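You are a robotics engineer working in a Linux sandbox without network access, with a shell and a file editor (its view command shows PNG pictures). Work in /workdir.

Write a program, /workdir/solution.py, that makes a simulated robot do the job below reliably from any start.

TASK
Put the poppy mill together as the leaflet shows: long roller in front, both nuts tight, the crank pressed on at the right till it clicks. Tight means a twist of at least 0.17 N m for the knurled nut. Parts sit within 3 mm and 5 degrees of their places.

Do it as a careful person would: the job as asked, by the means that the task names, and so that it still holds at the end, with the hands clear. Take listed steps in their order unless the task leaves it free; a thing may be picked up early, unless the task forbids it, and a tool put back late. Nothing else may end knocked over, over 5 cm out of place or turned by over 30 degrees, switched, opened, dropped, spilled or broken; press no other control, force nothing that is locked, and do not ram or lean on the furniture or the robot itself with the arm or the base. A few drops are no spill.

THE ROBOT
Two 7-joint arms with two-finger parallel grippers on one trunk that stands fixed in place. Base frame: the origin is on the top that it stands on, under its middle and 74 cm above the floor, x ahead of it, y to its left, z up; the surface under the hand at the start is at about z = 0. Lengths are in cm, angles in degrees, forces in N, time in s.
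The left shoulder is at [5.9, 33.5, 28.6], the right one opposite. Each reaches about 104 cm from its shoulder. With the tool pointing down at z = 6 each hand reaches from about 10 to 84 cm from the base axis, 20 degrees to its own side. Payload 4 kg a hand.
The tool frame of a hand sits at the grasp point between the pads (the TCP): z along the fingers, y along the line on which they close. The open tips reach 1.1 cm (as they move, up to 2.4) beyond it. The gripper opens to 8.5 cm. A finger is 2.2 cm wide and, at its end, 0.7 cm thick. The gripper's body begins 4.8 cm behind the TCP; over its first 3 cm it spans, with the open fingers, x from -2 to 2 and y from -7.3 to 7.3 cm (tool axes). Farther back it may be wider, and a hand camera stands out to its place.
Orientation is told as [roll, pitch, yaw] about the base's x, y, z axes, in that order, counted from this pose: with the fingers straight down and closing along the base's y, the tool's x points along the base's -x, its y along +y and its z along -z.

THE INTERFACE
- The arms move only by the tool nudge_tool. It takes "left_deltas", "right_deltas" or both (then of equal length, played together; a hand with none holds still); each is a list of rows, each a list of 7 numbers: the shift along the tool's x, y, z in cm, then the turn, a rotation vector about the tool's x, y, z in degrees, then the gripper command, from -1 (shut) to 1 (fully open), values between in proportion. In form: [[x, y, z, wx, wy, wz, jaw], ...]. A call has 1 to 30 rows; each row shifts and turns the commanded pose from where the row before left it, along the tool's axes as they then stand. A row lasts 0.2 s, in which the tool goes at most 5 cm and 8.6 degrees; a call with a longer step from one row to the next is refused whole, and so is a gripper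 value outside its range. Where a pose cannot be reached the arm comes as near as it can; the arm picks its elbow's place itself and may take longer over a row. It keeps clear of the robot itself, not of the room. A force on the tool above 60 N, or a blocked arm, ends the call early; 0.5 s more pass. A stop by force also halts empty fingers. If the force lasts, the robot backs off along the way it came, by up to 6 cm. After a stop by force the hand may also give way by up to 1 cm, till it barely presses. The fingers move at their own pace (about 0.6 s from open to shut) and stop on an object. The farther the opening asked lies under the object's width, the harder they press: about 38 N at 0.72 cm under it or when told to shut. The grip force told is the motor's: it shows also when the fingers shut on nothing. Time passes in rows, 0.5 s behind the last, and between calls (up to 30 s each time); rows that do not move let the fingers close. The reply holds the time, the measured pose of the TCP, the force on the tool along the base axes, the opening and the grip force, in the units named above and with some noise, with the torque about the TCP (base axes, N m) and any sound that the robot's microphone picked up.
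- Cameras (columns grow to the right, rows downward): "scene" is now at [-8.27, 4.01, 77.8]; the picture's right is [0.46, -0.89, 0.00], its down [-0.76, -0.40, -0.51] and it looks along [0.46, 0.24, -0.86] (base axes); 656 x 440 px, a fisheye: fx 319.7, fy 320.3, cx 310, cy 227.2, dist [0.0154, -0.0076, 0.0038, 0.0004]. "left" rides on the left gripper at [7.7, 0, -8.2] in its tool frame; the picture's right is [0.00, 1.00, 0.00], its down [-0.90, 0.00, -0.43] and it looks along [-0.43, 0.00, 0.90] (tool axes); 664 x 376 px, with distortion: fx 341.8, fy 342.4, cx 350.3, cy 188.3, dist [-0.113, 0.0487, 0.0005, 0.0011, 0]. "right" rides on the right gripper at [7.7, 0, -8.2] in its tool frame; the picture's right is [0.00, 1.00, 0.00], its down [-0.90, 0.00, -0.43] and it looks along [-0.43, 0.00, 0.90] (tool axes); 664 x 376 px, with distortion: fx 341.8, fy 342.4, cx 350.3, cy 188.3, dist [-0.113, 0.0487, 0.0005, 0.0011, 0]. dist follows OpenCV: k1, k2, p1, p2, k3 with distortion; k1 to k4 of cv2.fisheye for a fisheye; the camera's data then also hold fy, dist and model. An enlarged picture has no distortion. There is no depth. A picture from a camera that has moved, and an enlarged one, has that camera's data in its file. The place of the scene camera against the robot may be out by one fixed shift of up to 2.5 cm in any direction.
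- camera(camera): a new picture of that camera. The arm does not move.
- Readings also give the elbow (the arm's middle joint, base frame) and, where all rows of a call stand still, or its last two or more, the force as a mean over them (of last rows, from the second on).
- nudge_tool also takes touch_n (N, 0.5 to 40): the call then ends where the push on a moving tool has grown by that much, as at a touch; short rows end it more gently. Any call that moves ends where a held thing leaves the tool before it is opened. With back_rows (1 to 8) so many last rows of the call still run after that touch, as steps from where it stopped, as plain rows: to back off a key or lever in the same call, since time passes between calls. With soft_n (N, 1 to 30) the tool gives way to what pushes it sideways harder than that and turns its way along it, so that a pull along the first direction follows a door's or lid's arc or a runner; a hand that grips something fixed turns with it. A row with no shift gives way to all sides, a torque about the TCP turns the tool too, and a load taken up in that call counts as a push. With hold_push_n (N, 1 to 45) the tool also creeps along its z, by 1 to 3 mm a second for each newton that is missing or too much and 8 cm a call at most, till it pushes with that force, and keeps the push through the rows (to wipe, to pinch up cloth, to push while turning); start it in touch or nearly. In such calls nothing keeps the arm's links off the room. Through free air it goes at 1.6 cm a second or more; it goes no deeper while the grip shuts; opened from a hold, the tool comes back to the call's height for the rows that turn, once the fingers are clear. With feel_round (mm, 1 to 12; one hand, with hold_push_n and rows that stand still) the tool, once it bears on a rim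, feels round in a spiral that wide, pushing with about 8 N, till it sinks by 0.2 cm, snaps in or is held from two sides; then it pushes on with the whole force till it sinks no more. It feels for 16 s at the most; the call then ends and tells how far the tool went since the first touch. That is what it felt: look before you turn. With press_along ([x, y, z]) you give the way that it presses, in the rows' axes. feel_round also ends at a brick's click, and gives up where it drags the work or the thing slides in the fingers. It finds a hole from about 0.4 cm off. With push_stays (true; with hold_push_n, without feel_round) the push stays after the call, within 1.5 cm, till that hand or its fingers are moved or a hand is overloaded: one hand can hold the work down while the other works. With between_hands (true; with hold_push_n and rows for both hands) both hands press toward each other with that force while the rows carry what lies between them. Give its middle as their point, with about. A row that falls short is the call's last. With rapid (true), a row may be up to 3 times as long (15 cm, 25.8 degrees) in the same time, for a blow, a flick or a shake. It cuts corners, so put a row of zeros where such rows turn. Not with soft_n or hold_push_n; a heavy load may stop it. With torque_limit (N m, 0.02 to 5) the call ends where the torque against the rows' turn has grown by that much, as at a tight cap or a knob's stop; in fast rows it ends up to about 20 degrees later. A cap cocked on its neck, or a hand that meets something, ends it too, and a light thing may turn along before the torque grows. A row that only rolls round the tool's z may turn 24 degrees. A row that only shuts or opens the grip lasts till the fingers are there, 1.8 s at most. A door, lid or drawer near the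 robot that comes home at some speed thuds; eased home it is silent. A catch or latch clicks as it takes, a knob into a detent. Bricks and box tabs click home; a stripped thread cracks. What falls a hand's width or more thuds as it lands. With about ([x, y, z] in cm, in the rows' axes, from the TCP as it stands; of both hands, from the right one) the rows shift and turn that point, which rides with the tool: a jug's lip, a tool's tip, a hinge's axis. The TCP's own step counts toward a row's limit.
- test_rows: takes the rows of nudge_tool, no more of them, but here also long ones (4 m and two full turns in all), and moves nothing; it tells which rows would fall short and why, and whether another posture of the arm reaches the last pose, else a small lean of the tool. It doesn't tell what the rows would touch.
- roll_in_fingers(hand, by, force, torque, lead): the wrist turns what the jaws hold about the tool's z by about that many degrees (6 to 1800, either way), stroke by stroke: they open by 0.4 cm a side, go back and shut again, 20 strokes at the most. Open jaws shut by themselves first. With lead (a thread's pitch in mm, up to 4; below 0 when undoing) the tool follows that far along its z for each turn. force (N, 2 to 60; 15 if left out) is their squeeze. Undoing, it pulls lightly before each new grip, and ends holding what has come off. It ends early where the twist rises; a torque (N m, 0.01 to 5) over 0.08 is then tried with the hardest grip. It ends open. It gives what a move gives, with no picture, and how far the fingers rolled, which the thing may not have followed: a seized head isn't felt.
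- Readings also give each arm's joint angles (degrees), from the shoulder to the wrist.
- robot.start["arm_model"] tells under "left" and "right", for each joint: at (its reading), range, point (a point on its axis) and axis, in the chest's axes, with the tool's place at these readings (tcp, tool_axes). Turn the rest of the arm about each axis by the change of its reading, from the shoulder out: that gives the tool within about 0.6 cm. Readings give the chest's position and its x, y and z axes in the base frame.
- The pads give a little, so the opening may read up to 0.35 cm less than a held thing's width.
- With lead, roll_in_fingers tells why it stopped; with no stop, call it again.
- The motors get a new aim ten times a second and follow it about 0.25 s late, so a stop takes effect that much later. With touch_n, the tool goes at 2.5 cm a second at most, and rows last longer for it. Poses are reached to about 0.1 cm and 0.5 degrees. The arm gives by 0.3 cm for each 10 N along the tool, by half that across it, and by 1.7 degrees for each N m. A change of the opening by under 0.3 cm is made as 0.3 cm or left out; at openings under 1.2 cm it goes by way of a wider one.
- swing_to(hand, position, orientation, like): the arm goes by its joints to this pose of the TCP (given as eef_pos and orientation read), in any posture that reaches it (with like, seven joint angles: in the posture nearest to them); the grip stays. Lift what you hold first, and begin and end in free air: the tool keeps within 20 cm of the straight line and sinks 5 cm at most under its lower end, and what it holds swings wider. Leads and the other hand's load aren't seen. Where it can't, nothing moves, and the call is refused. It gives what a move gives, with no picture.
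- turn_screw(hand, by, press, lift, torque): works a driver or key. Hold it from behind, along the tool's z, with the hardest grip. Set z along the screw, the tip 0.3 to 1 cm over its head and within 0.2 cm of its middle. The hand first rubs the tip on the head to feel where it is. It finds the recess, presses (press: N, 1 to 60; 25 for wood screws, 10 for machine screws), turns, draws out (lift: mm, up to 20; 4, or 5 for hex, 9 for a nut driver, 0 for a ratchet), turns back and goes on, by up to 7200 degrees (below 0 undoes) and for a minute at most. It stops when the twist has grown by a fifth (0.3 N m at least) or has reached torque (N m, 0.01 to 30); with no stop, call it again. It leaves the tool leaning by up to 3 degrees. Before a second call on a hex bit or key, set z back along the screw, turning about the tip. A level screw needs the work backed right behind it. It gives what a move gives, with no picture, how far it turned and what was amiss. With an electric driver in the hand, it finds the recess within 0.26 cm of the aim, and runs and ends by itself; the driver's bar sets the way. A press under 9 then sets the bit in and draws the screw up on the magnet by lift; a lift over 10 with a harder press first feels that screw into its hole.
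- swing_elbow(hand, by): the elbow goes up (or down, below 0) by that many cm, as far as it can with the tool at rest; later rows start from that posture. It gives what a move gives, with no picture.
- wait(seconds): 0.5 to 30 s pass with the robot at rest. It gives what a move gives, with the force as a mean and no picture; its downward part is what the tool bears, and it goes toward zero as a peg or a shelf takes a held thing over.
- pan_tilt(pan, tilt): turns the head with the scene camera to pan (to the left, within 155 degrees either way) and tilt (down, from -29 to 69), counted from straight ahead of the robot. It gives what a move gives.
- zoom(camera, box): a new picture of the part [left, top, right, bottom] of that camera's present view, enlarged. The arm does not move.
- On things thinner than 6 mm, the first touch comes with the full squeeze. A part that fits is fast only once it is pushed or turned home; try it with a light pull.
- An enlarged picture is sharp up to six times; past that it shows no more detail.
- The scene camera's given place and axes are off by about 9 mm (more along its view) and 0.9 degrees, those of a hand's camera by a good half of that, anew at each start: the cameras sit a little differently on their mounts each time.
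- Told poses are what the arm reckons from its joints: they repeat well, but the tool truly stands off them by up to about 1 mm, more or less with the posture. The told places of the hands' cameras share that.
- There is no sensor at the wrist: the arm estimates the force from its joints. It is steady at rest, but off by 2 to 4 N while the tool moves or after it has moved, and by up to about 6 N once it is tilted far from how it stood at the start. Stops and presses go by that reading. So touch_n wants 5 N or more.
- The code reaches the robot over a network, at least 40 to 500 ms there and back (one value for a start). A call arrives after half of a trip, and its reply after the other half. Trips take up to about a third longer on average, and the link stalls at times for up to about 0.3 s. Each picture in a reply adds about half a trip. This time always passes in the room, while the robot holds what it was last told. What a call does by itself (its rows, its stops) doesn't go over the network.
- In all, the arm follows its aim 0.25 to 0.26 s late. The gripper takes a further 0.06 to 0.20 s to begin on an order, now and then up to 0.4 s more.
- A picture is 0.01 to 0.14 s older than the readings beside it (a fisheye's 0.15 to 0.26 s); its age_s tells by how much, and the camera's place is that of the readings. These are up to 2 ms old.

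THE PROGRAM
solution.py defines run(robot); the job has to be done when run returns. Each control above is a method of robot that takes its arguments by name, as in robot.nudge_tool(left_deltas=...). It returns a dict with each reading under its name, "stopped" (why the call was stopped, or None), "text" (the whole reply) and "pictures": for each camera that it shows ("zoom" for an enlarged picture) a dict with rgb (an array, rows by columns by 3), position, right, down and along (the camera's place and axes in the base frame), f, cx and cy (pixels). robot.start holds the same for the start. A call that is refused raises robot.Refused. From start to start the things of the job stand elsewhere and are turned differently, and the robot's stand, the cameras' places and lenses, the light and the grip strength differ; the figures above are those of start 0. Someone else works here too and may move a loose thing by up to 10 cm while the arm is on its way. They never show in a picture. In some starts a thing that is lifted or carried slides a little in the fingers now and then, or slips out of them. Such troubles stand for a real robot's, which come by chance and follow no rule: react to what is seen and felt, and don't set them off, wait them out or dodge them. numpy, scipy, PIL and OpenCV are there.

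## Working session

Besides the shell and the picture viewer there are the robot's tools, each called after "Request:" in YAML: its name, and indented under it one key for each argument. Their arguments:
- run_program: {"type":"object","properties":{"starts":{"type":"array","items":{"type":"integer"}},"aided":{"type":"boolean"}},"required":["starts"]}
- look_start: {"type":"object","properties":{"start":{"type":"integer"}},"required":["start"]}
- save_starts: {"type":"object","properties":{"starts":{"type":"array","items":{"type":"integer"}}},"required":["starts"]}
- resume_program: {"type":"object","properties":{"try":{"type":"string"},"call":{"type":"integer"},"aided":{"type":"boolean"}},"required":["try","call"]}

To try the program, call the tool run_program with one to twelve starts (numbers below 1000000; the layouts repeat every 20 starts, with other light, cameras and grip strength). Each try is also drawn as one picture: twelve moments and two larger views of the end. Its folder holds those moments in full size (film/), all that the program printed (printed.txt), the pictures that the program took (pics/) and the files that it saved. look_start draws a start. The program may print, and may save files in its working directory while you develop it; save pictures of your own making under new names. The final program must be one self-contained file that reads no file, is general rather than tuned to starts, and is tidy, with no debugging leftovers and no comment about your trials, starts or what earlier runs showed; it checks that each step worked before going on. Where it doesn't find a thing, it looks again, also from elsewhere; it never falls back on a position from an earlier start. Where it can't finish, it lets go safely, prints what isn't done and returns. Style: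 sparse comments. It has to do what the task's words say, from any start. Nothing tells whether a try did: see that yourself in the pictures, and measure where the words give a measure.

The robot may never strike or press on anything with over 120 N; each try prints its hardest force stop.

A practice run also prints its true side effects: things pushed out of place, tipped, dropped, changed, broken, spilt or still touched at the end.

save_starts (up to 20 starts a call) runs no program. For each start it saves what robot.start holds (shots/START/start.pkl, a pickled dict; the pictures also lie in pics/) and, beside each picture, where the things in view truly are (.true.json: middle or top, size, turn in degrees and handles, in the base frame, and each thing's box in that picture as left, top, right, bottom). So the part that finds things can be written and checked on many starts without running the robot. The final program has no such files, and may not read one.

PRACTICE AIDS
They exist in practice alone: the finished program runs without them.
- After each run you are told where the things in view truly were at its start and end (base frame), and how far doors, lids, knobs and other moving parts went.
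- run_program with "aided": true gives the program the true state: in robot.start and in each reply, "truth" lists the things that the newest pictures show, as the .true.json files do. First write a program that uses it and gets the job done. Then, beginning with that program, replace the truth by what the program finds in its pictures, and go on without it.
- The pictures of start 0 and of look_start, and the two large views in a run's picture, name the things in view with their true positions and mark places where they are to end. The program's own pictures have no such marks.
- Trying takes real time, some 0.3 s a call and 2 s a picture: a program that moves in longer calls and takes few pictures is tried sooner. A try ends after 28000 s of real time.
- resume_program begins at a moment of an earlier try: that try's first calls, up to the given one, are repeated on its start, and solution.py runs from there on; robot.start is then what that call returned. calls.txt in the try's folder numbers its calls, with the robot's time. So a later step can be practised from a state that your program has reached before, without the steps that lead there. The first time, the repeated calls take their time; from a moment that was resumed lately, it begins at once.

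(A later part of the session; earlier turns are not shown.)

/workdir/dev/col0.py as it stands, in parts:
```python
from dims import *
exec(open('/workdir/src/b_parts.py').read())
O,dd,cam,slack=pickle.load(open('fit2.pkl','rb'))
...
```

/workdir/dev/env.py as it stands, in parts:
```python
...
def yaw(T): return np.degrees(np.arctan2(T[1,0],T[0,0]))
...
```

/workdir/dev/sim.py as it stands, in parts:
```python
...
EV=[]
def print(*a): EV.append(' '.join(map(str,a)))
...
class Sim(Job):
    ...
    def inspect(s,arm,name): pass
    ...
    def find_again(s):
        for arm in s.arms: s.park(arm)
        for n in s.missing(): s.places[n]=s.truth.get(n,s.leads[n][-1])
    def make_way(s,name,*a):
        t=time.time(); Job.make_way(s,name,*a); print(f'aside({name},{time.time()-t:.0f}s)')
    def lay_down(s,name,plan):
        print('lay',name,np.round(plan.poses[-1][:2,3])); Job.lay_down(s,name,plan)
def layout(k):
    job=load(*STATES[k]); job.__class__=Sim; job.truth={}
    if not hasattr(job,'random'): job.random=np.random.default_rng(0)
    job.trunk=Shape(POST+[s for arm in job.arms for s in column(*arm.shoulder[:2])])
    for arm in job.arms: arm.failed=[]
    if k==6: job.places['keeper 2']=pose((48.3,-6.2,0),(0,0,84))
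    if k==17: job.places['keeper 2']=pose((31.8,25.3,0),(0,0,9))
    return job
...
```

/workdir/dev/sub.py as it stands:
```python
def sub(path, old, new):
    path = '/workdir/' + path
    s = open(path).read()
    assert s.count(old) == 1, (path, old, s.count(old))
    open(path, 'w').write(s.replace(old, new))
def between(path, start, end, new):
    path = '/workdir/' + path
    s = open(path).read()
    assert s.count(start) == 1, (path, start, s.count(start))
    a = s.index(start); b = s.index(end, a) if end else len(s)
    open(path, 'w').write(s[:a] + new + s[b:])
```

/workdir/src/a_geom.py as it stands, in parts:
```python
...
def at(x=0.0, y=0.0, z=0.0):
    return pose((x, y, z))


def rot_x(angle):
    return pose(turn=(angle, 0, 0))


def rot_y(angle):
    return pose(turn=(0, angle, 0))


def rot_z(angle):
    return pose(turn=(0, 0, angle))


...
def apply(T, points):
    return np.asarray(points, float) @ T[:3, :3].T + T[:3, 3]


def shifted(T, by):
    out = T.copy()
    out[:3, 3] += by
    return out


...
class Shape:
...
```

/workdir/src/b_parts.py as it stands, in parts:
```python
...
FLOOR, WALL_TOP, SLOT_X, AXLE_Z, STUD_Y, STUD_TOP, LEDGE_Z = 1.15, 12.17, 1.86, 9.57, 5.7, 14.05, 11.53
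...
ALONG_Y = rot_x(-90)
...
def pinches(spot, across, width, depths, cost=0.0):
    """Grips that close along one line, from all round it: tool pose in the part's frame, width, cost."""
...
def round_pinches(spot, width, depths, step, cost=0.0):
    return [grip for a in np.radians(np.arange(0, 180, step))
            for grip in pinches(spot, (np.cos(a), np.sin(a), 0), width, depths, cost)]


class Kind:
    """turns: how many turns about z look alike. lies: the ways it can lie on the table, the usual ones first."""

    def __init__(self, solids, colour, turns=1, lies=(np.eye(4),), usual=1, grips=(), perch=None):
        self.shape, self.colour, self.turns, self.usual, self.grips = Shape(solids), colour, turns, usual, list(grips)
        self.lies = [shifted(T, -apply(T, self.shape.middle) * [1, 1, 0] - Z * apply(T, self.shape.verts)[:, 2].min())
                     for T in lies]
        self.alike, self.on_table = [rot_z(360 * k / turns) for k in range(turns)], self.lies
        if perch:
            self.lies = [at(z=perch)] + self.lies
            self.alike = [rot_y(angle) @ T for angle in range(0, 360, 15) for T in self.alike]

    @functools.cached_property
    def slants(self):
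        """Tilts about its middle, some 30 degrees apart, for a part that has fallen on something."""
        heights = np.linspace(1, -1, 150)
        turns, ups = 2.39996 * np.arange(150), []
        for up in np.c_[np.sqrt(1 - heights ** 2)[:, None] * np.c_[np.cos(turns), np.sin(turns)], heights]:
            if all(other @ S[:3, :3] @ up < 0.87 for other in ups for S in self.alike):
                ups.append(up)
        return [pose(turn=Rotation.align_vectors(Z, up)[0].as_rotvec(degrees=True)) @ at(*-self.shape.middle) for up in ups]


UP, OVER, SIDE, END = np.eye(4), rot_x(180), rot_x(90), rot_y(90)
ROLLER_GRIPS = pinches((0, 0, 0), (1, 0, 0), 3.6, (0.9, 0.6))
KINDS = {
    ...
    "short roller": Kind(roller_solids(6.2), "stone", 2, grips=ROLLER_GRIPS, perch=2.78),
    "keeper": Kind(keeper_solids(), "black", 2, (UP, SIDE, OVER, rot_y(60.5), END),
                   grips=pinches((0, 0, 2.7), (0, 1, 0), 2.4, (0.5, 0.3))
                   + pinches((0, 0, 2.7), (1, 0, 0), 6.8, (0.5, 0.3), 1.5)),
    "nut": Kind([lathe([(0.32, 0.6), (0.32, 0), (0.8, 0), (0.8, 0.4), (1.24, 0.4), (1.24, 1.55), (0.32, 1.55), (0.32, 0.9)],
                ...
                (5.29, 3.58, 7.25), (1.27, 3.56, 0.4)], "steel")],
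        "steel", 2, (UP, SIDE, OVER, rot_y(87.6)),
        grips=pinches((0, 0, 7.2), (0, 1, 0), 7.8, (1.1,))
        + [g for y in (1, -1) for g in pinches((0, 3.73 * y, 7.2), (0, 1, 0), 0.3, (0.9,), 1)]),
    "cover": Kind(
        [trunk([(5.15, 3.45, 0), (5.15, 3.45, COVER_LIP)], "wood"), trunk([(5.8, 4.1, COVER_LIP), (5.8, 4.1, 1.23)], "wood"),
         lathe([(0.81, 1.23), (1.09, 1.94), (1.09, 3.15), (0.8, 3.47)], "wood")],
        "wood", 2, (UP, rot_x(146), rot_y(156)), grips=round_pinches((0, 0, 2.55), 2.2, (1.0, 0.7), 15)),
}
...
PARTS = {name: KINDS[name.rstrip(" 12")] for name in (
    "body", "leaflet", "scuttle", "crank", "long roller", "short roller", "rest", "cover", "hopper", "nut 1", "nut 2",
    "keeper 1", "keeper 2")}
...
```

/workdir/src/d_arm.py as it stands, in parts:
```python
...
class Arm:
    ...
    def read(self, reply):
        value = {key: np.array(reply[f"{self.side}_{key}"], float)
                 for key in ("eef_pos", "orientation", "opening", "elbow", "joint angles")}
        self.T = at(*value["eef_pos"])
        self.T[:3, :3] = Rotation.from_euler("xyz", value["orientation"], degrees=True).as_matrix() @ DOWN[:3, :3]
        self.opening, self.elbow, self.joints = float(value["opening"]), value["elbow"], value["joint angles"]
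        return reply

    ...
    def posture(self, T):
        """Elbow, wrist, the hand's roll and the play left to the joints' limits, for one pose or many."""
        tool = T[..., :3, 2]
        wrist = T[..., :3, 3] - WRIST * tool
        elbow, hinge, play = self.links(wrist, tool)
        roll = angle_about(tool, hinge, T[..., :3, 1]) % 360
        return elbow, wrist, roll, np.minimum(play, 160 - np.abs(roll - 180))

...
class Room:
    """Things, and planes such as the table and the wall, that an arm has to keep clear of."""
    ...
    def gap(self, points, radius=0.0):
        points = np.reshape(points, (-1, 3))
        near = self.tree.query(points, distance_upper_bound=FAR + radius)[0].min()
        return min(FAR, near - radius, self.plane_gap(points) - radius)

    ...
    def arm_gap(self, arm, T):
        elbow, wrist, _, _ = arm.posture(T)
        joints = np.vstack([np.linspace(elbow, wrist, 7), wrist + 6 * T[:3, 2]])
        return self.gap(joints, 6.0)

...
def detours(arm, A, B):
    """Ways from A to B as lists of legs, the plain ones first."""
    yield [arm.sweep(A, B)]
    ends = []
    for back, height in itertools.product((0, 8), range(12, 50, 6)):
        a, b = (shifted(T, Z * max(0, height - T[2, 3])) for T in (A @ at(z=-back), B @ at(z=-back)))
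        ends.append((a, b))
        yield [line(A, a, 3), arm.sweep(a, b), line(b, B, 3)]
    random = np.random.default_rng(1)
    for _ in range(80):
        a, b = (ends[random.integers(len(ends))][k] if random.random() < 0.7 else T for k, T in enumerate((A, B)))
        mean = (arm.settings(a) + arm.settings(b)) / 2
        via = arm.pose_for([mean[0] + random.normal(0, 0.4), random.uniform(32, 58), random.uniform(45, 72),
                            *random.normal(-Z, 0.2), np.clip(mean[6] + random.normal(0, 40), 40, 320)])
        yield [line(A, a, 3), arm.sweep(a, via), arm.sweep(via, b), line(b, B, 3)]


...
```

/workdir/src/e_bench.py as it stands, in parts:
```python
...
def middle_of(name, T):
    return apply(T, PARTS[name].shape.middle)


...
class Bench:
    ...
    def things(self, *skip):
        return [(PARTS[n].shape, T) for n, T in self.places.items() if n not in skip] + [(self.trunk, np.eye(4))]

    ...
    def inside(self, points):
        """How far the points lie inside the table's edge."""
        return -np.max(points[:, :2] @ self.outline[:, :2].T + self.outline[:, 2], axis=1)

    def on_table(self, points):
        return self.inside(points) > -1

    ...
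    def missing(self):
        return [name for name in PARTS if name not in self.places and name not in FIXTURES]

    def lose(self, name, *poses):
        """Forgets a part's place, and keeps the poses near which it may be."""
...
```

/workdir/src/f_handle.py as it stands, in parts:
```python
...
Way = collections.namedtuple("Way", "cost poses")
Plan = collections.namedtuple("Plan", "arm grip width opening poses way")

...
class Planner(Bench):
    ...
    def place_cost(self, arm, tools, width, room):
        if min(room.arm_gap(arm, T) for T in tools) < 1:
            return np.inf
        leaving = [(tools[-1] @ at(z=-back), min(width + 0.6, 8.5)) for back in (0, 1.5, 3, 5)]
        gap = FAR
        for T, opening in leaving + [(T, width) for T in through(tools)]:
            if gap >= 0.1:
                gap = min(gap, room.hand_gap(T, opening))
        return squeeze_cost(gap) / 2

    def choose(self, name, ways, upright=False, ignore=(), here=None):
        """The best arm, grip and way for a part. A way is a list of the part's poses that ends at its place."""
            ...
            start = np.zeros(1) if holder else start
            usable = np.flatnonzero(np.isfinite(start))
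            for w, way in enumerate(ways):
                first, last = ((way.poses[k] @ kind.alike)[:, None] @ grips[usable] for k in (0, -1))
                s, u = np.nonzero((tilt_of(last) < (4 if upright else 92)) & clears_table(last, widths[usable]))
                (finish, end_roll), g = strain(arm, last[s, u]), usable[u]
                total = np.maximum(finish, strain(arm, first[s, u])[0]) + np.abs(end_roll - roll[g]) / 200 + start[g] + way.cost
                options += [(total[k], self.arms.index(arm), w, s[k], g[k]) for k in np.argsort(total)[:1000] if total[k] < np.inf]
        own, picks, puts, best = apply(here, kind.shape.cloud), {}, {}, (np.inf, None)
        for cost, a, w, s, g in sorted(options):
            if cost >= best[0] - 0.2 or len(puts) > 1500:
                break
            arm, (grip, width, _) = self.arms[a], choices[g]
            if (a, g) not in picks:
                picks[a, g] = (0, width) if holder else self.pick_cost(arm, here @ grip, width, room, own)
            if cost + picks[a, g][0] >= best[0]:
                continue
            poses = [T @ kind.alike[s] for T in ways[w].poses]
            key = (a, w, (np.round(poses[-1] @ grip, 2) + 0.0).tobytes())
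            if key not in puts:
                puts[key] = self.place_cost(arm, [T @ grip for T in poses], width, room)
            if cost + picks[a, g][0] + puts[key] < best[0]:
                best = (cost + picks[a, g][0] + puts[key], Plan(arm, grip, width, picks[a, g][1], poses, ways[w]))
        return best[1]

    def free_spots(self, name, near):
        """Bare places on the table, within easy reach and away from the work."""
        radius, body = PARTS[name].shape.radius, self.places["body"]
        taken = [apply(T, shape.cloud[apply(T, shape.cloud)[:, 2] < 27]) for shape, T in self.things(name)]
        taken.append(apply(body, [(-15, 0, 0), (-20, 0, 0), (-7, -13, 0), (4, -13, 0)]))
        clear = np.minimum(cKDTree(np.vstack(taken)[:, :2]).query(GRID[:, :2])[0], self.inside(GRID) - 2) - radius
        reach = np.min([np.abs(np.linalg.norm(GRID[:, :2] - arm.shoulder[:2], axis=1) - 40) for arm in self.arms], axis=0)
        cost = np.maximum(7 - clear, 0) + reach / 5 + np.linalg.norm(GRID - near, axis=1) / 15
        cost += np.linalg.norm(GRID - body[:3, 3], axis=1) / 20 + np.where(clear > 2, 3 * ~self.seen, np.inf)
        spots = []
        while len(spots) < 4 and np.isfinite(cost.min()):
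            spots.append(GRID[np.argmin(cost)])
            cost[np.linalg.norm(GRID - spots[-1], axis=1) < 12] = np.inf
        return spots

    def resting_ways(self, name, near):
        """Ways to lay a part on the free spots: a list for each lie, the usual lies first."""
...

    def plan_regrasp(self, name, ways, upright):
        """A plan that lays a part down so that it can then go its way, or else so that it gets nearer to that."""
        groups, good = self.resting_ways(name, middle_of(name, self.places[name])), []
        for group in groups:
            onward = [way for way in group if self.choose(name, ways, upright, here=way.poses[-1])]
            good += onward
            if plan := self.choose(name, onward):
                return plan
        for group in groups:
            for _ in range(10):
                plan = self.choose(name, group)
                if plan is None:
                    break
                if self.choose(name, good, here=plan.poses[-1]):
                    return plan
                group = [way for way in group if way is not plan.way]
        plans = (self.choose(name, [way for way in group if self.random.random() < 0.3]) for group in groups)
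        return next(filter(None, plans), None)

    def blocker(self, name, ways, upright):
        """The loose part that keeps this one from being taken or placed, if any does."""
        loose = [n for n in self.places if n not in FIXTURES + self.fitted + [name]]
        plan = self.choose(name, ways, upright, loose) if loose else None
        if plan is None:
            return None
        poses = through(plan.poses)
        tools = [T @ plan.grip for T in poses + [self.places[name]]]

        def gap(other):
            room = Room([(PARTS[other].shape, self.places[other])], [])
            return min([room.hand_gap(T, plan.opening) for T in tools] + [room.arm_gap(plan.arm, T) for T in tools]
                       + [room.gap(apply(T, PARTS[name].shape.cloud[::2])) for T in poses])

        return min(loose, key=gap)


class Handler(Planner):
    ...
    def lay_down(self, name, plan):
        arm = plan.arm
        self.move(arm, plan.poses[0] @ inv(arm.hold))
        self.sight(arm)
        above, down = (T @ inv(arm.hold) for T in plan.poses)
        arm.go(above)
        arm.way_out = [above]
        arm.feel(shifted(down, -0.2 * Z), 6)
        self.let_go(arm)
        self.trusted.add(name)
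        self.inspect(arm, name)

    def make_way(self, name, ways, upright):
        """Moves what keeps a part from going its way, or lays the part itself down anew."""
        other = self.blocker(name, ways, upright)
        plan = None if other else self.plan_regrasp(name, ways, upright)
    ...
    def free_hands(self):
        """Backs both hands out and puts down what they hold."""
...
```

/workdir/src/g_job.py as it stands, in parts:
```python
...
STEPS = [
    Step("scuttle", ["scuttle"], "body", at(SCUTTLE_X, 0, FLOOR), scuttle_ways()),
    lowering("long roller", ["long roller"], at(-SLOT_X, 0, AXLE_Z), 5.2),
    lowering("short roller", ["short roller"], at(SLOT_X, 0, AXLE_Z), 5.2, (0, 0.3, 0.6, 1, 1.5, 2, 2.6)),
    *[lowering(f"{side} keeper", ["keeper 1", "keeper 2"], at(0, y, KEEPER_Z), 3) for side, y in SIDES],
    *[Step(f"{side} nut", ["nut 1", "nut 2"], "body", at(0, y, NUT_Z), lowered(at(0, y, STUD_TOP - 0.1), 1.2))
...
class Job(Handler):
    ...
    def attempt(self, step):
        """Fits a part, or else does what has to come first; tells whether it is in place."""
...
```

```bash
cd /workdir; cat > /tmp/e.py <<'E'
exec(open('/workdir/dev/sub.py').read())
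sub('src/f_handle.py',"""        if min(room.arm_gap(arm, T) for T in tools) < 1:
""","""        if min(room.arm_gap(arm, T) for T in tools) < 1 or arm.posture(at(z=10) @ tools[0])[3] < -10:
""")
sub('src/d_arm.py',"for _ in range(80):","for _ in range(300):")
sub('src/d_arm.py',"random.uniform(45, 72)","random.uniform(42, 72)")
E
python3 /tmp/e.py; cat > dev/sim2.py <<'E'
exec(open('/workdir/dev/sim.py').read())
import signal
# one part dropped in a random lie at a random spot
class TO(Exception): pass
def alarm(*a): raise TO
signal.signal(signal.SIGALRM,alarm)
def case(seed):
    rng=np.random.default_rng(seed); k=int(rng.integers(1,20)); i=int(rng.integers(10))
    job=layout(k)
    for step in STEPS[:i]:
        name=[n for n in step.names if n not in job.fitted][0]
        job.places[name]=job.places[step.anchor]@(step.place); job.fitted.append(name)
    step=STEPS[i]; names=[n for n in step.names if n not in job.fitted]; name=names[0]; kind=PARTS[name]
    for n in names[1:]: job.fitted.append(n); job.places[n]=job.places['body']@STEPS[i+1].place
    a,b=middle_of(name,job.places[name]),job.places['body'][:3,3]
    room=Room(job.things(name),job.walls); li=int(rng.integers(len(kind.on_table)))
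    while True:
        p=(a+(b-a)*rng.random()+rng.normal(0,7,3))*[1,1,0]
        T=at(*p)@rot_z(rng.uniform(0,360))@kind.on_table[li]
        if job.inside(p[None])[0]>4 and room.gap(apply(T,kind.shape.cloud))>.4 and np.linalg.norm(p-b)>8: break
    job.places[name]=T; job.handled.add(name)
    return job,step,name,k,li,p
if __name__=='__main__' and sys.argv[0].endswith('sim2.py'):
  for seed in (range(int(sys.argv[1]),int(sys.argv[2])) if len(sys.argv)==3 else map(int,sys.argv[1].split(','))):
    job,step,name,k,li,p=case(seed); EV.clear(); t=time.time(); ok=False; signal.alarm(150)
    try:
        for _ in range(7):
            try:
                job.free_hands()
                if ok:=job.attempt(step): break
            except Trouble as e:
                print('!',e)
                if 'neither' in str(e): break
    except TO: print('TIMEOUT')
    signal.alarm(0)
    builtins.print(seed,'OK ' if ok else 'BAD','L',k,name,'lie',li,p[:2].round(),f'{time.time()-t:.0f}s',' | '.join(EV),flush=True)
E
export OMP_NUM_THREADS=1 OPENBLAS_NUM_THREADS=1; python3 dev/sim.py 5 18; (timeout 500 python3 dev/sim2.py 0 60 > /tmp/a.txt 2>&1 & timeout 500 python3 dev/sim2.py 60 120 > /tmp/b.txt 2>&1; wait); cat /tmp/a.txt /tmp/b.txt | cut -c1-260
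```

```text
5 True 18s lay crank [38. 15.] | aside(crank,11s)
18 True 40s lay scuttle [49. 20.] | aside(scuttle,15s) | lay nut 2 [36.  6.] | aside(nut 2,3s) | lay crank [ 34. -57.] | aside(crank,14s)
0 OK  L 17 nut 2 lie 1 [32. 28.] 5s lay nut 2 [40. 11.] | aside(nut 2,3s) | lay nut 2 [40. 12.] | aside(nut 2,2s)
1 OK  L 9 nut 1 lie 2 [35. 16.] 7s lay nut 1 [44. 23.] | aside(nut 1,4s) | lay nut 1 [44. 20.] | aside(nut 1,2s)
2 BAD L 16 short roller lie 0 [ 21. -28.] 29s ! neither hand can get hold of the short roller
3 OK  L 16 scuttle lie 0 [18. -0.] 20s lay scuttle [49. 31.] | aside(scuttle,19s)
4 BAD L 14 cover lie 2 [ 44. -34.] 3s ! neither hand can get hold of the cover
5 OK  L 13 hopper lie 0 [42. 29.] 0s 
6 OK  L 9 nut 1 lie 1 [42. 12.] 7s lay nut 1 [40. 11.] | aside(nut 1,4s) | lay nut 1 [40. 12.] | aside(nut 1,2s)
7 OK  L 18 nut 2 lie 2 [19. 13.] 8s lay nut 2 [27. 14.] | aside(nut 2,5s) | lay nut 2 [36.  6.] | aside(nut 2,3s)
8 BAD L 14 keeper 1 lie 1 [ 28. -13.] 23s ! neither hand can get hold of the keeper 1
9 OK  L 9 hopper lie 3 [38.  9.] 2s lay hopper [42. 16.] | aside(hopper,2s)
10 OK  L 15 cover lie 0 [ 32. -19.] 0s 
11 OK  L 3 long roller lie 0 [ 46. -18.] 0s 
12 BAD L 12 short roller lie 0 [ 30. -17.] 53s ! neither hand can get hold of the short roller
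13 BAD L 18 hopper lie 3 [43.  2.] 7s ! neither hand can get hold of the hopper
14 BAD L 3 hopper lie 2 [26. -6.] 8s ! neither hand can get hold of the hopper
15 OK  L 18 nut 2 lie 2 [20. 13.] 9s lay nut 2 [27. 14.] | aside(nut 2,6s) | lay nut 2 [36.  6.] | aside(nut 2,2s)
16 OK  L 11 nut 1 lie 2 [36.  9.] 7s lay nut 1 [ 41. -12.] | aside(nut 1,4s) | lay nut 1 [ 40. -12.] | aside(nut 1,2s)
17 OK  L 15 hopper lie 0 [15. -3.] 0s 
18 OK  L 17 keeper 1 lie 1 [34. 28.] 14s lay keeper 1 [43.  9.] | aside(keeper 1,11s) | lay keeper 1 [44. 10.] | aside(keeper 1,3s)
19 OK  L 12 keeper 2 lie 1 [25. 14.] 3s lay keeper 2 [14. 14.] | aside(keeper 2,2s)
20 OK  L 17 short roller lie 0 [ 28. -35.] 2s 
21 OK  L 6 crank lie 1 [ 53. -20.] 0s 
22 OK  L 15 keeper 1 lie 3 [25. 40.] 0s 
23 OK  L 1 nut 2 lie 1 [15. 24.] 2s lay nut 2 [18.  6.] | aside(nut 2,2s)
24 OK  L 8 keeper 1 lie 3 [40.  8.] 4s lay keeper 1 [46. 30.] | aside(keeper 1,3s)
25 OK  L 10 long roller lie 0 [ 18. -42.] 4s lay long roller [ 41. -61.] | aside(long roller,3s)
26 BAD L 17 keeper 2 lie 2 [43. 32.] 63s lay keeper 2 [46. 30.] | aside(keeper 2,32s) | ! neither hand can get hold of the keeper 2
27 OK  L 1 nut 2 lie 0 [23. 28.] 0s 
28 OK  L 13 hopper lie 0 [31. 20.] 0s 
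29 OK  L 18 scuttle lie 2 [22.  8.] 66s lay scuttle [50. 22.] | aside(scuttle,45s) | lay scuttle [49. 20.] | aside(scuttle,20s)
30 OK  L 3 short roller lie 0 [26. -8.] 4s 
31 BAD L 11 cover lie 1 [80.  1.] 4s ! neither hand can get hold of the cover
32 BAD L 17 long roller lie 0 [ 28. -10.] 3s ! neither hand can get hold of the long roller
33 OK  L 17 keeper 2 lie 1 [49.  8.] 34s lay keeper 2 [43. 11.] | aside(keeper 2,30s) | lay keeper 2 [46. 22.] | aside(keeper 2,3s)
34 OK  L 2 scuttle lie 0 [53. 16.] 0s 
35 BAD L 2 keeper 1 lie 4 [44.  6.] 29s ! neither hand can get hold of the keeper 1
36 BAD L 8 long roller lie 0 [ 51. -15.] 3s ! neither hand can get hold of the long roller
37 OK  L 4 crank lie 1 [ 27. -25.] 0s 
38 OK  L 5 keeper 2 lie 1 [18.  6.] 30s lay keeper 2 [18. 10.] | aside(keeper 2,27s) | lay keeper 2 [50. 18.] | aside(keeper 2,3s)
39 OK  L 19 nut 1 lie 0 [38. 12.] 1s 
40 OK  L 11 crank lie 0 [67. -5.] 1s 
41 BAD L 13 cover lie 2 [ 41. -34.] 4s ! neither hand can get hold of the cover
42 OK  L 2 crank lie 1 [ 25. -24.] 1s 
43 OK  L 10 nut 2 lie 1 [22. 10.] 3s lay nut 2 [38.  8.] | aside(nut 2,3s)
44 OK  L 13 long roller lie 0 [ 11. -22.] 0s 
45 OK  L 18 nut 1 lie 2 [22.  4.] 28s lay nut 1 [ 9. 12.] | aside(nut 1,5s) | untaken nut 1 left | aside(nut 1,6s) | untaken nut 1 left | aside(nut 1,5s) | untaken nut 1 left | aside(nut 1,5s) | lay nut 1 [37.  6.] | aside(nut 1,5s) | lay nut 1 [36.  6.] | asi
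46 OK  L 10 cover lie 0 [ 43. -32.] 0s 
60 OK  L 4 keeper 1 lie 1 [29. 11.] 4s lay keeper 1 [44. 22.] | aside(keeper 1,3s)
61 OK  L 9 keeper 1 lie 3 [22. -1.] 5s lay keeper 1 [24.  2.] | aside(keeper 1,4s)
62 OK  L 9 nut 2 lie 1 [ 30. -20.] 3s lay nut 2 [44. 20.] | aside(nut 2,2s)
63 OK  L 9 nut 1 lie 2 [43. 17.] 7s lay nut 1 [42. 15.] | aside(nut 1,4s) | lay nut 1 [46. 28.] | aside(nut 1,2s)
64 BAD L 10 cover lie 2 [ 59. -12.] 3s ! neither hand can get hold of the cover
65 OK  L 4 scuttle lie 2 [28. 12.] 60s lay scuttle [49. 34.] | aside(scuttle,43s) | lay scuttle [47. 34.] | aside(scuttle,16s)
66 OK  L 18 cover lie 0 [  5. -21.] 1s 
67 BAD L 15 keeper 2 lie 2 [18. -5.] 28s ! neither hand can get hold of the keeper 2
68 BAD L 10 keeper 2 lie 2 [35.  7.] 62s lay keeper 2 [24.  4.] | aside(keeper 2,35s) | ! neither hand can get hold of the keeper 2
69 OK  L 2 nut 1 lie 2 [35.  8.] 7s lay nut 1 [46. 27.] | aside(nut 1,5s) | lay nut 1 [44. 20.] | aside(nut 1,2s)
70 OK  L 13 keeper 1 lie 1 [23. 18.] 4s lay keeper 1 [16. 10.] | aside(keeper 1,3s)
71 OK  L 19 short roller lie 0 [ 22. -13.] 1s 
72 BAD L 19 hopper lie 2 [16. 17.] 7s ! neither hand can get hold of the hopper
73 OK  L 16 keeper 2 lie 3 [23. 13.] 1s lay hopper [46. 36.] | aside(keeper 2,0s)
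74 BAD L 4 hopper lie 1 [57. -4.] 6s ! neither hand can get hold of the hopper
75 OK  L 13 short roller lie 0 [27. -5.] 1s 
76 BAD L 11 hopper lie 1 [32. 18.] 6s ! neither hand can get hold of the hopper
77 OK  L 2 crank lie 1 [ 15. -18.] 1s 
78 OK  L 14 keeper 2 lie 0 [28. 11.] 0s 
79 BAD L 3 cover lie 2 [ 48. -17.] 3s ! neither hand can get hold of the cover
80 OK  L 18 crank lie 0 [ 10. -52.] 13s lay crank [ 31. -54.] | aside(crank,12s)
81 OK  L 2 keeper 2 lie 0 [43.  6.] 1s 
82 BAD L 14 cover lie 1 [ 34. -33.] 3s ! neither hand can get hold of the cover
83 BAD L 15 keeper 1 lie 2 [19. 15.] 59s lay keeper 1 [14. 10.] | aside(keeper 1,29s) | ! neither hand can get hold of the keeper 1
84 OK  L 13 crank lie 0 [ 26. -29.] 0s 
85 OK  L 14 scuttle lie 4 [21.  4.] 64s lay scuttle [22.  1.] | aside(scuttle,48s) | lay scuttle [ 37. -56.] | aside(scuttle,14s)
86 OK  L 19 nut 2 lie 0 [46.  7.] 1s 
87 OK  L 12 nut 1 lie 0 [41.  8.] 1s 
88 OK  L 10 short roller lie 0 [ 25. -11.] 3s 
89 OK  L 17 nut 1 lie 0 [40.  4.] 1s 
90 OK  L 13 keeper 1 lie 0 [29. -3.] 1s 
91 BAD L 14 short roller lie 0 [ 12. -23.] 48s ! neither hand can get hold of the short roller
92 OK  L 9 nut 2 lie 2 [27.  9.] 7s lay nut 2 [44. 19.] | aside(nut 2,5s) | lay nut 2 [38.  8.] | aside(nut 2,2s)
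93 BAD L 19 cover lie 1 [ 38. -28.] 3s ! neither hand can get hold of the cover
94 OK  L 1 short roller lie 0 [ 27. -10.] 3s 
95 OK  L 9 nut 1 lie 0 [45.  4.] 1s 
96 OK  L 16 crank lie 2 [ 28. -33.] 0s 
97 OK  L 3 nut 2 lie 0 [29.  3.] 8s lay nut 2 [ 12. -10.] | aside(nut 2,6s)
98 BAD L 7 cover lie 2 [ 25. -12.] 3s ! neither hand can get hold of the cover
99 OK  L 19 nut 1 lie 2 [44. -8.] 6s lay nut 1 [44. 23.] | aside(nut 1,4s) | lay nut 1 [48.  8.] | aside(nut 1,2s)
100 OK  L 15 hopper lie 0 [17. 25.] 0s 
101 BAD L 6 cover lie 2 [ 42. -29.] 4s ! neither hand can get hold of the cover
102 OK  L 9 long roller lie 0 [ 41. -27.] 0s 
103 OK  L 11 keeper 1 lie 0 [31.  4.] 1s 
104 BAD L 14 hopper lie 1 [47.  4.] 6s ! neither hand can get hold of the hopper
105 OK  L 6 nut 2 lie 2 [42.  8.] 7s lay nut 2 [45. 32.] | aside(nut 2,5s) | lay nut 2 [46. 32.] | aside(nut 2,1s)
106 BAD L 11 cover lie 1 [93. 11.] 3s ! neither hand can get hold of the cover
```

```bash
cd /workdir; cat > /tmp/e.py <<'E'
exec(open('/workdir/dev/sub.py').read())
between('src/b_parts.py','class Kind:','    @functools.cached_property\n    def slants','''class Kind:
    """turns: how many turns about z look alike. lies: the ways it can lie on the table, the usual ones first.
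    tipped: slants at which it may be let go, to drop into its usual lie."""

    def __init__(self, solids, colour, turns=1, lies=(np.eye(4),), usual=1, tipped=(), grips=(), perch=None):
        self.shape, self.colour, self.turns, self.usual, self.grips = Shape(solids), colour, turns, usual, list(grips)
        self.lies, self.tipped = [self.set_down(T) for T in lies], [self.set_down(T) for T in tipped]
        self.alike = [rot_z(360 * k / turns) for k in range(turns)]
        self.on_table = self.lies[:usual] + self.tipped + self.lies[usual:]
        if perch:
            self.lies = [at(z=perch)] + self.lies
            self.alike = [rot_y(angle) @ T for angle in range(0, 360, 15) for T in self.alike]

    def set_down(self, T):
        return shifted(T, -apply(T, self.shape.middle) * [1, 1, 0] - Z * apply(T, self.shape.verts)[:, 2].min())

''')
sub('src/b_parts.py',"ROLLER_GRIPS = pinches((0, 0, 0), (1, 0, 0), 3.6, (0.9, 0.6))",
"ROLLER_GRIPS = [(ALONG_Y @ G, width, cost) for G, width, cost in round_pinches((0, 0, 0), 3.6, (0.9, 0.6), 15)]")
sub('src/b_parts.py',"""(UP, SIDE, OVER, rot_y(60.5), END),""","""(UP, rot_y(60.5), SIDE, END, OVER),""")
sub('src/b_parts.py',"""                   + pinches((0, 0, 2.7), (1, 0, 0), 6.8, (0.5, 0.3), 1.5)),""",
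"""                   + pinches((0, 0, 2.7), (1, 0, 0), 6.8, (0.5, 0.3), 1.5) + pinches((0, 0, 0.8), (1, 0, 0), 4.5, (0.5,), 1.5)
                   + [g for x in (1, -1) for z in (1.1, 2.4) for g in pinches((SLOT_X * x, 0, z), (0, 1, 0), 2.4, (0.6,), 1.5)]),""")
sub('src/b_parts.py',"""(UP, SIDE, OVER, rot_y(87.6)),""","""(UP, rot_y(87.6), SIDE, OVER),""")
sub('src/b_parts.py',"""        + [g for y in (1, -1) for g in pinches((0, 3.73 * y, 7.2), (0, 1, 0), 0.3, (0.9,), 1)]),""",
"""        + [g for y in (1, -1) for g in pinches((0, 3.73 * y, 7.2), (0, 1, 0), 0.3, (0.9,), 1)]
        + [g for x, z in ((0, 1.8), (3, 6.5), (-3, 6.5)) for g in pinches((x, 0, z), (0, 1, 0), 7.8, (1.1,), 1)]
        + [g for x in (1, -1) for y in (1, -1) for g in pinches((4.6 * x, 2.5 * y, 0.19), (0, 0, 1), 0.38, (0.8,), 1.5)]),""")
sub('src/b_parts.py',"""        "wood", 2, (UP, rot_x(146), rot_y(156)), grips=round_pinches((0, 0, 2.55), 2.2, (1.0, 0.7), 15)),""",
"""        "wood", 2, (UP, rot_x(146), rot_y(156)), tipped=(rot_x(35), rot_y(28)),
        grips=round_pinches((0, 0, 2.55), 2.2, (1.0, 0.7), 15) + pinches((0, 0, 0.3), (0, 1, 0), 6.9, (0.35,), 2)
        + [g for x, y in ((0, 2.8), (0, -2.8), (4.4, 0), (-4.4, 0)) for g in pinches((x, y, 0.61), (0, 0, 1), 1.23, (0.7,), 2)]),""")
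sub('src/f_handle.py','"arm grip width opening poses way"','"cost arm grip width opening poses way"')
sub('src/f_handle.py',"""        own, picks, puts, best = apply(here, kind.shape.cloud), {}, {}, (np.inf, None)
""","""        own, picks, puts, best, least = apply(here, kind.shape.cloud), {}, {}, None, np.inf
""")
sub('src/f_handle.py',"if cost >= best[0] - 0.2 or","if cost >= least - 0.2 or")
sub('src/f_handle.py',"""            if cost + picks[a, g][0] >= best[0]:
""","""            if cost + picks[a, g][0] >= least:
""")
between('src/f_handle.py',"            if cost + picks[a, g][0] + puts[key] < best[0]:","    def free_spots","""            if cost + picks[a, g][0] + puts[key] < least:
                least = cost + picks[a, g][0] + puts[key]
                best = Plan(least, arm, grip, width, picks[a, g][1], poses, ways[w])
        return best

""")
between('src/f_handle.py',"    def plan_regrasp","    def blocker",'''    def plan_regrasp(self, name, ways, upright):
        """A plan that lays a part down so that it can then go its way, or else so that it gets nearer to that."""
        fallback, kind = None, PARTS[name]
        for k, group in enumerate(self.resting_ways(name, middle_of(name, self.places[name]))):
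            if fallback and k >= kind.usual:
                break
            if plan := self.choose(name, group):
                fallback = fallback or self.choose(name, [way for way in group if self.random.random() < 0.3]) or plan
                onward = [(way, self.choose(name, ways, upright, here=way.poses[-1])) for way in group]
                if plan := self.choose(name, [Way(way.cost + then.cost, way.poses) for way, then in onward if then]):
                    return plan
        return fallback

''')
sub('src/f_handle.py',"""        self.trusted.add(name)
        self.inspect(arm, name)
""","""        self.trusted.add(name)
        if any(np.allclose(plan.way.poses[-1][2], T[2]) for T in PARTS[name].tipped):
            self.lose(name)
        else:
            self.inspect(arm, name)
""")
sub('dev/sim.py',"        for n in s.missing(): s.places[n]=s.truth.get(n,s.leads[n][-1])","""        for n in s.missing():
            T=s.places[n]=s.truth.get(n,s.leads[n][-1])
            if n=='cover' and T[2,2]>0: s.places[n]=at(*T[:2,3])@rot_z(yaw(T))""")
sub('dev/sim.py',"print('lay',name,np.round(plan.poses[-1][:2,3]))","print('lay',name[:3],np.round(plan.poses[-1][:2,3]),[k for k,L in enumerate(PARTS[name].on_table) if np.allclose(L[2],plan.way.poses[-1][2])])")
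sub('dev/sim.py',"print(f'aside({name},{time.time()-t:.0f}s)')","print(f'{time.time()-t:.0f}s')")
sub('dev/sim2.py',"; li=int(rng.integers(len(kind.on_table)))","; LI=[L for L in kind.on_table if not any(L is t for t in kind.tipped)]; li=int(rng.integers(len(LI)))")
sub('dev/sim2.py',"@kind.on_table[li]","@LI[li]")
E
python3 /tmp/e.py; export OMP_NUM_THREADS=1 OPENBLAS_NUM_THREADS=1; (timeout 560 python3 dev/sim2.py 0 100 > /tmp/a.txt 2>&1 & timeout 560 python3 dev/sim2.py 100 200 > /tmp/b.txt 2>&1; wait); cat /tmp/a.txt /tmp/b.txt | grep -c OK;  cat /tmp/a.txt /tmp/b.txt | grep -v 'OK .* [0-9]s $' | awk '/BAD/ || /untaken/ || /!/ || gsub(/lay/,"lay")>2' | cut -c1-260
```

```text
132
0 BAD L 17 nut 2 lie 1 [32. 28.] 16s lay nut [23.  4.] [1] | 2s | lay nut [23.  4.] [1] | 2s | lay nut [22.  5.] [1] | 2s | lay nut [23.  4.] [1] | 3s | lay nut [23.  4.] [1] | 3s | lay nut [22.  3.] [1] | 2s | lay nut [22.  3.] [1] | 2s
2 BAD L 16 short roller lie 0 [ 21. -28.] 2s ! neither hand can get hold of the short roller
7 OK  L 18 nut 2 lie 2 [19. 13.] 9s lay nut [35.  6.] [1] | 2s | lay nut [35.  6.] [1] | 2s | lay nut [37.  6.] [1] | 2s | lay nut [36.  6.] [0] | 2s
12 BAD L 12 short roller lie 0 [ 30. -17.] 1s ! neither hand can get hold of the short roller
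14 BAD L 3 hopper lie 2 [26. -6.] 3s ! neither hand can get hold of the hopper
15 OK  L 18 nut 2 lie 2 [20. 13.] 10s lay nut [35.  6.] [1] | 2s | lay nut [35.  6.] [1] | 2s | lay nut [37.  6.] [1] | 3s | lay nut [36.  6.] [0] | 2s
29 BAD L 18 scuttle lie 2 [22.  8.] 55s lay scu [46. 22.] [2] | 8s | lay scu [46. 22.] [2] | 8s | lay scu [45. 20.] [2] | 8s | lay scu [45. 20.] [2] | 8s | lay scu [46. 19.] [2] | 8s | lay scu [48. 17.] [2] | 8s | lay scu [47. 30.] [2] | 8s
36 BAD L 8 long roller lie 0 [ 51. -15.] 2s ! neither hand can get hold of the long roller
45 OK  L 18 nut 1 lie 2 [22.  4.] 10s lay nut [35.  6.] [1] | 2s | lay nut [35.  6.] [1] | 2s | lay nut [37.  6.] [1] | 2s | lay nut [36.  6.] [0] | 3s
49 OK  L 1 keeper 1 lie 4 [27. 10.] 25s lay kee [21.  7.] [2] | 9s | lay kee [10. 14.] [2] | 10s | lay kee [44. 42.] [0] | 4s
53 BAD L 15 scuttle lie 3 [14. -4.] 55s lay scu [49. 17.] [3] | 8s | lay scu [49. 20.] [3] | 7s | lay scu [49. 20.] [3] | 7s | lay scu [49. 19.] [3] | 8s | lay scu [49. 19.] [3] | 8s | lay scu [48. 19.] [3] | 8s | lay scu [47. 19.] [3] | 8s
57 OK  L 2 nut 2 lie 2 [48. -2.] 8s lay hop [44. 20.] [0] | 4s | lay nut [45. 36.] [1] | 2s | lay nut [44. 48.] [0] | 2s
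59 BAD L 15 nut 1 lie 2 [34. 21.] 12s lay nut [45. 40.] [1] | 2s | lay nut [45. 36.] [1] | 2s | lay nut [45. 34.] [1] | 1s | lay nut [45. 32.] [1] | 2s | lay nut [45. 32.] [1] | 1s | lay nut [43. 20.] [1] | 2s | lay nut [43. 20.] [1] | 2s
64 OK  L 10 cover lie 2 [ 59. -12.] 30s lay cov [22.  7.] [3] | 8s | lay cov [23.  6.] [3] | 9s | lay cov [22.  5.] [3] | 9s | lay cov [23.  6.] [1] | 3s
69 BAD L 2 nut 1 lie 2 [35.  8.] 14s lay nut [13. 10.] [1] | 2s | lay nut [17.  6.] [1] | 2s | lay nut [17.  6.] [1] | 2s | lay nut [17.  6.] [1] | 2s | lay nut [17.  6.] [1] | 2s | lay nut [17.  6.] [1] | 2s | lay nut [17.  6.] [1] | 2s
105 BAD L 6 nut 2 lie 2 [42.  8.] 15s lay nut [38.  9.] [1] | 3s | lay nut [37.  8.] [1] | 2s | lay nut [37.  8.] [1] | 2s | lay nut [37.  8.] [1] | 2s | lay nut [37.  8.] [1] | 2s | lay nut [37.  8.] [1] | 2s | lay nut [37.  8.] [1] | 2s
107 OK  L 3 nut 2 lie 2 [49.  1.] 12s lay hop [44. 20.] [0] | 3s | lay nut [46. 35.] [1] | 2s | lay nut [46. 35.] [1] | 2s | lay nut [46. 35.] [1] | 2s | lay nut [45. 34.] [1] | 2s | lay nut [44. 46.] [0] | 2s
110 BAD L 12 cover lie 1 [ 57. -10.] 1s ! neither hand can get hold of the cover
111 BAD L 10 long roller lie 0 [ 28. -11.] 1s ! neither hand can get hold of the long roller
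113 BAD L 6 scuttle lie 3 [36.  6.] 40s lay scu [47. 37.] [3] | 5s | lay scu [45. 37.] [3] | 6s | lay scu [45. 37.] [3] | 5s | lay scu [45. 37.] [3] | 5s | lay scu [45. 37.] [3] | 7s | lay scu [46. 37.] [3] | 5s | lay scu [46. 37.] [3] | 5s
127 BAD L 10 scuttle lie 3 [23. -0.] 41s lay scu [59. 29.] [3] | 6s | lay scu [47. 33.] [3] | 6s | lay scu [47. 33.] [3] | 6s | lay scu [47. 33.] [3] | 6s | lay scu [46. 33.] [3] | 6s | lay scu [45. 33.] [3] | 6s | lay scu [45. 33.] [3] | 6s
128 OK  L 14 nut 2 lie 2 [39. 14.] 13s lay nut [34.  7.] [1] | 2s | lay nut [35.  6.] [1] | 2s | lay nut [34.  7.] [1] | 2s | lay nut [35.  6.] [1] | 2s | lay nut [35.  6.] [1] | 2s | lay nut [34.  6.] [0] | 2s
130 BAD L 14 keeper 2 lie 1 [35. 14.] 7s lay hop [54. 18.] [0] | 1s | lay hop [54. 18.] [0] | 1s | lay hop [54. 18.] [0] | 0s | lay hop [54. 18.] [0] | 1s | lay hop [54. 18.] [0] | 1s | lay hop [54. 18.] [0] | 0s | lay hop [54. 18.] [0] | 0s
136 BAD L 19 long roller lie 0 [45. -3.] 2s ! neither hand can get hold of the long roller
140 BAD L 12 nut 2 lie 2 [21. -3.] 11s lay nut [15.  8.] [1] | 2s | lay nut [17.  6.] [1] | 2s | lay nut [16.  7.] [1] | 1s | lay nut [17.  6.] [1] | 1s | lay nut [17.  6.] [1] | 1s | lay nut [16.  5.] [1] | 2s | lay nut [16.  5.] [1] | 2s
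142 BAD L 1 scuttle lie 2 [27. 16.] 48s lay scu [20. 15.] [2] | 7s | lay scu [20. 15.] [2] | 6s | lay scu [18. 17.] [2] | 7s | lay scu [17. 16.] [2] | 7s | lay scu [20. 16.] [2] | 7s | lay scu [19. 12.] [2] | 7s | lay scu [20. 12.] [2] | 7s
148 OK  L 2 nut 2 lie 1 [29.  1.] 9s lay nut [23.  4.] [1] | 3s | lay nut [23.  4.] [1] | 2s | lay nut [24.  5.] [1] | 2s | lay nut [ 12. -10.] [0] | 2s
150 OK  L 10 scuttle lie 2 [31.  3.] 35s lay scu [55. 30.] [2] | 6s | lay scu [44. 36.] [2] | 7s | lay scu [47. 34.] [0] | 22s
161 BAD L 19 keeper 2 lie 3 [24. -5.] 2s ! neither hand can get hold of the keeper 2
162 OK  L 11 scuttle lie 4 [54. -8.] 19s lay scu [13. 12.] [2] | 5s | lay scu [ 43. -22.] [2] | 5s | lay scu [ 45. -23.] [0] | 9s
167 BAD L 15 long roller lie 0 [40. -3.] 2s ! neither hand can get hold of the long roller
169 OK  L 18 keeper 2 lie 2 [38.  2.] 40s lay hop [44. 20.] [0] | 2s | lay kee [20.  6.] [2] | 12s | lay kee [19.  5.] [2] | 10s | lay kee [19.  5.] [2] | 10s | lay kee [36.  6.] [0] | 5s
```

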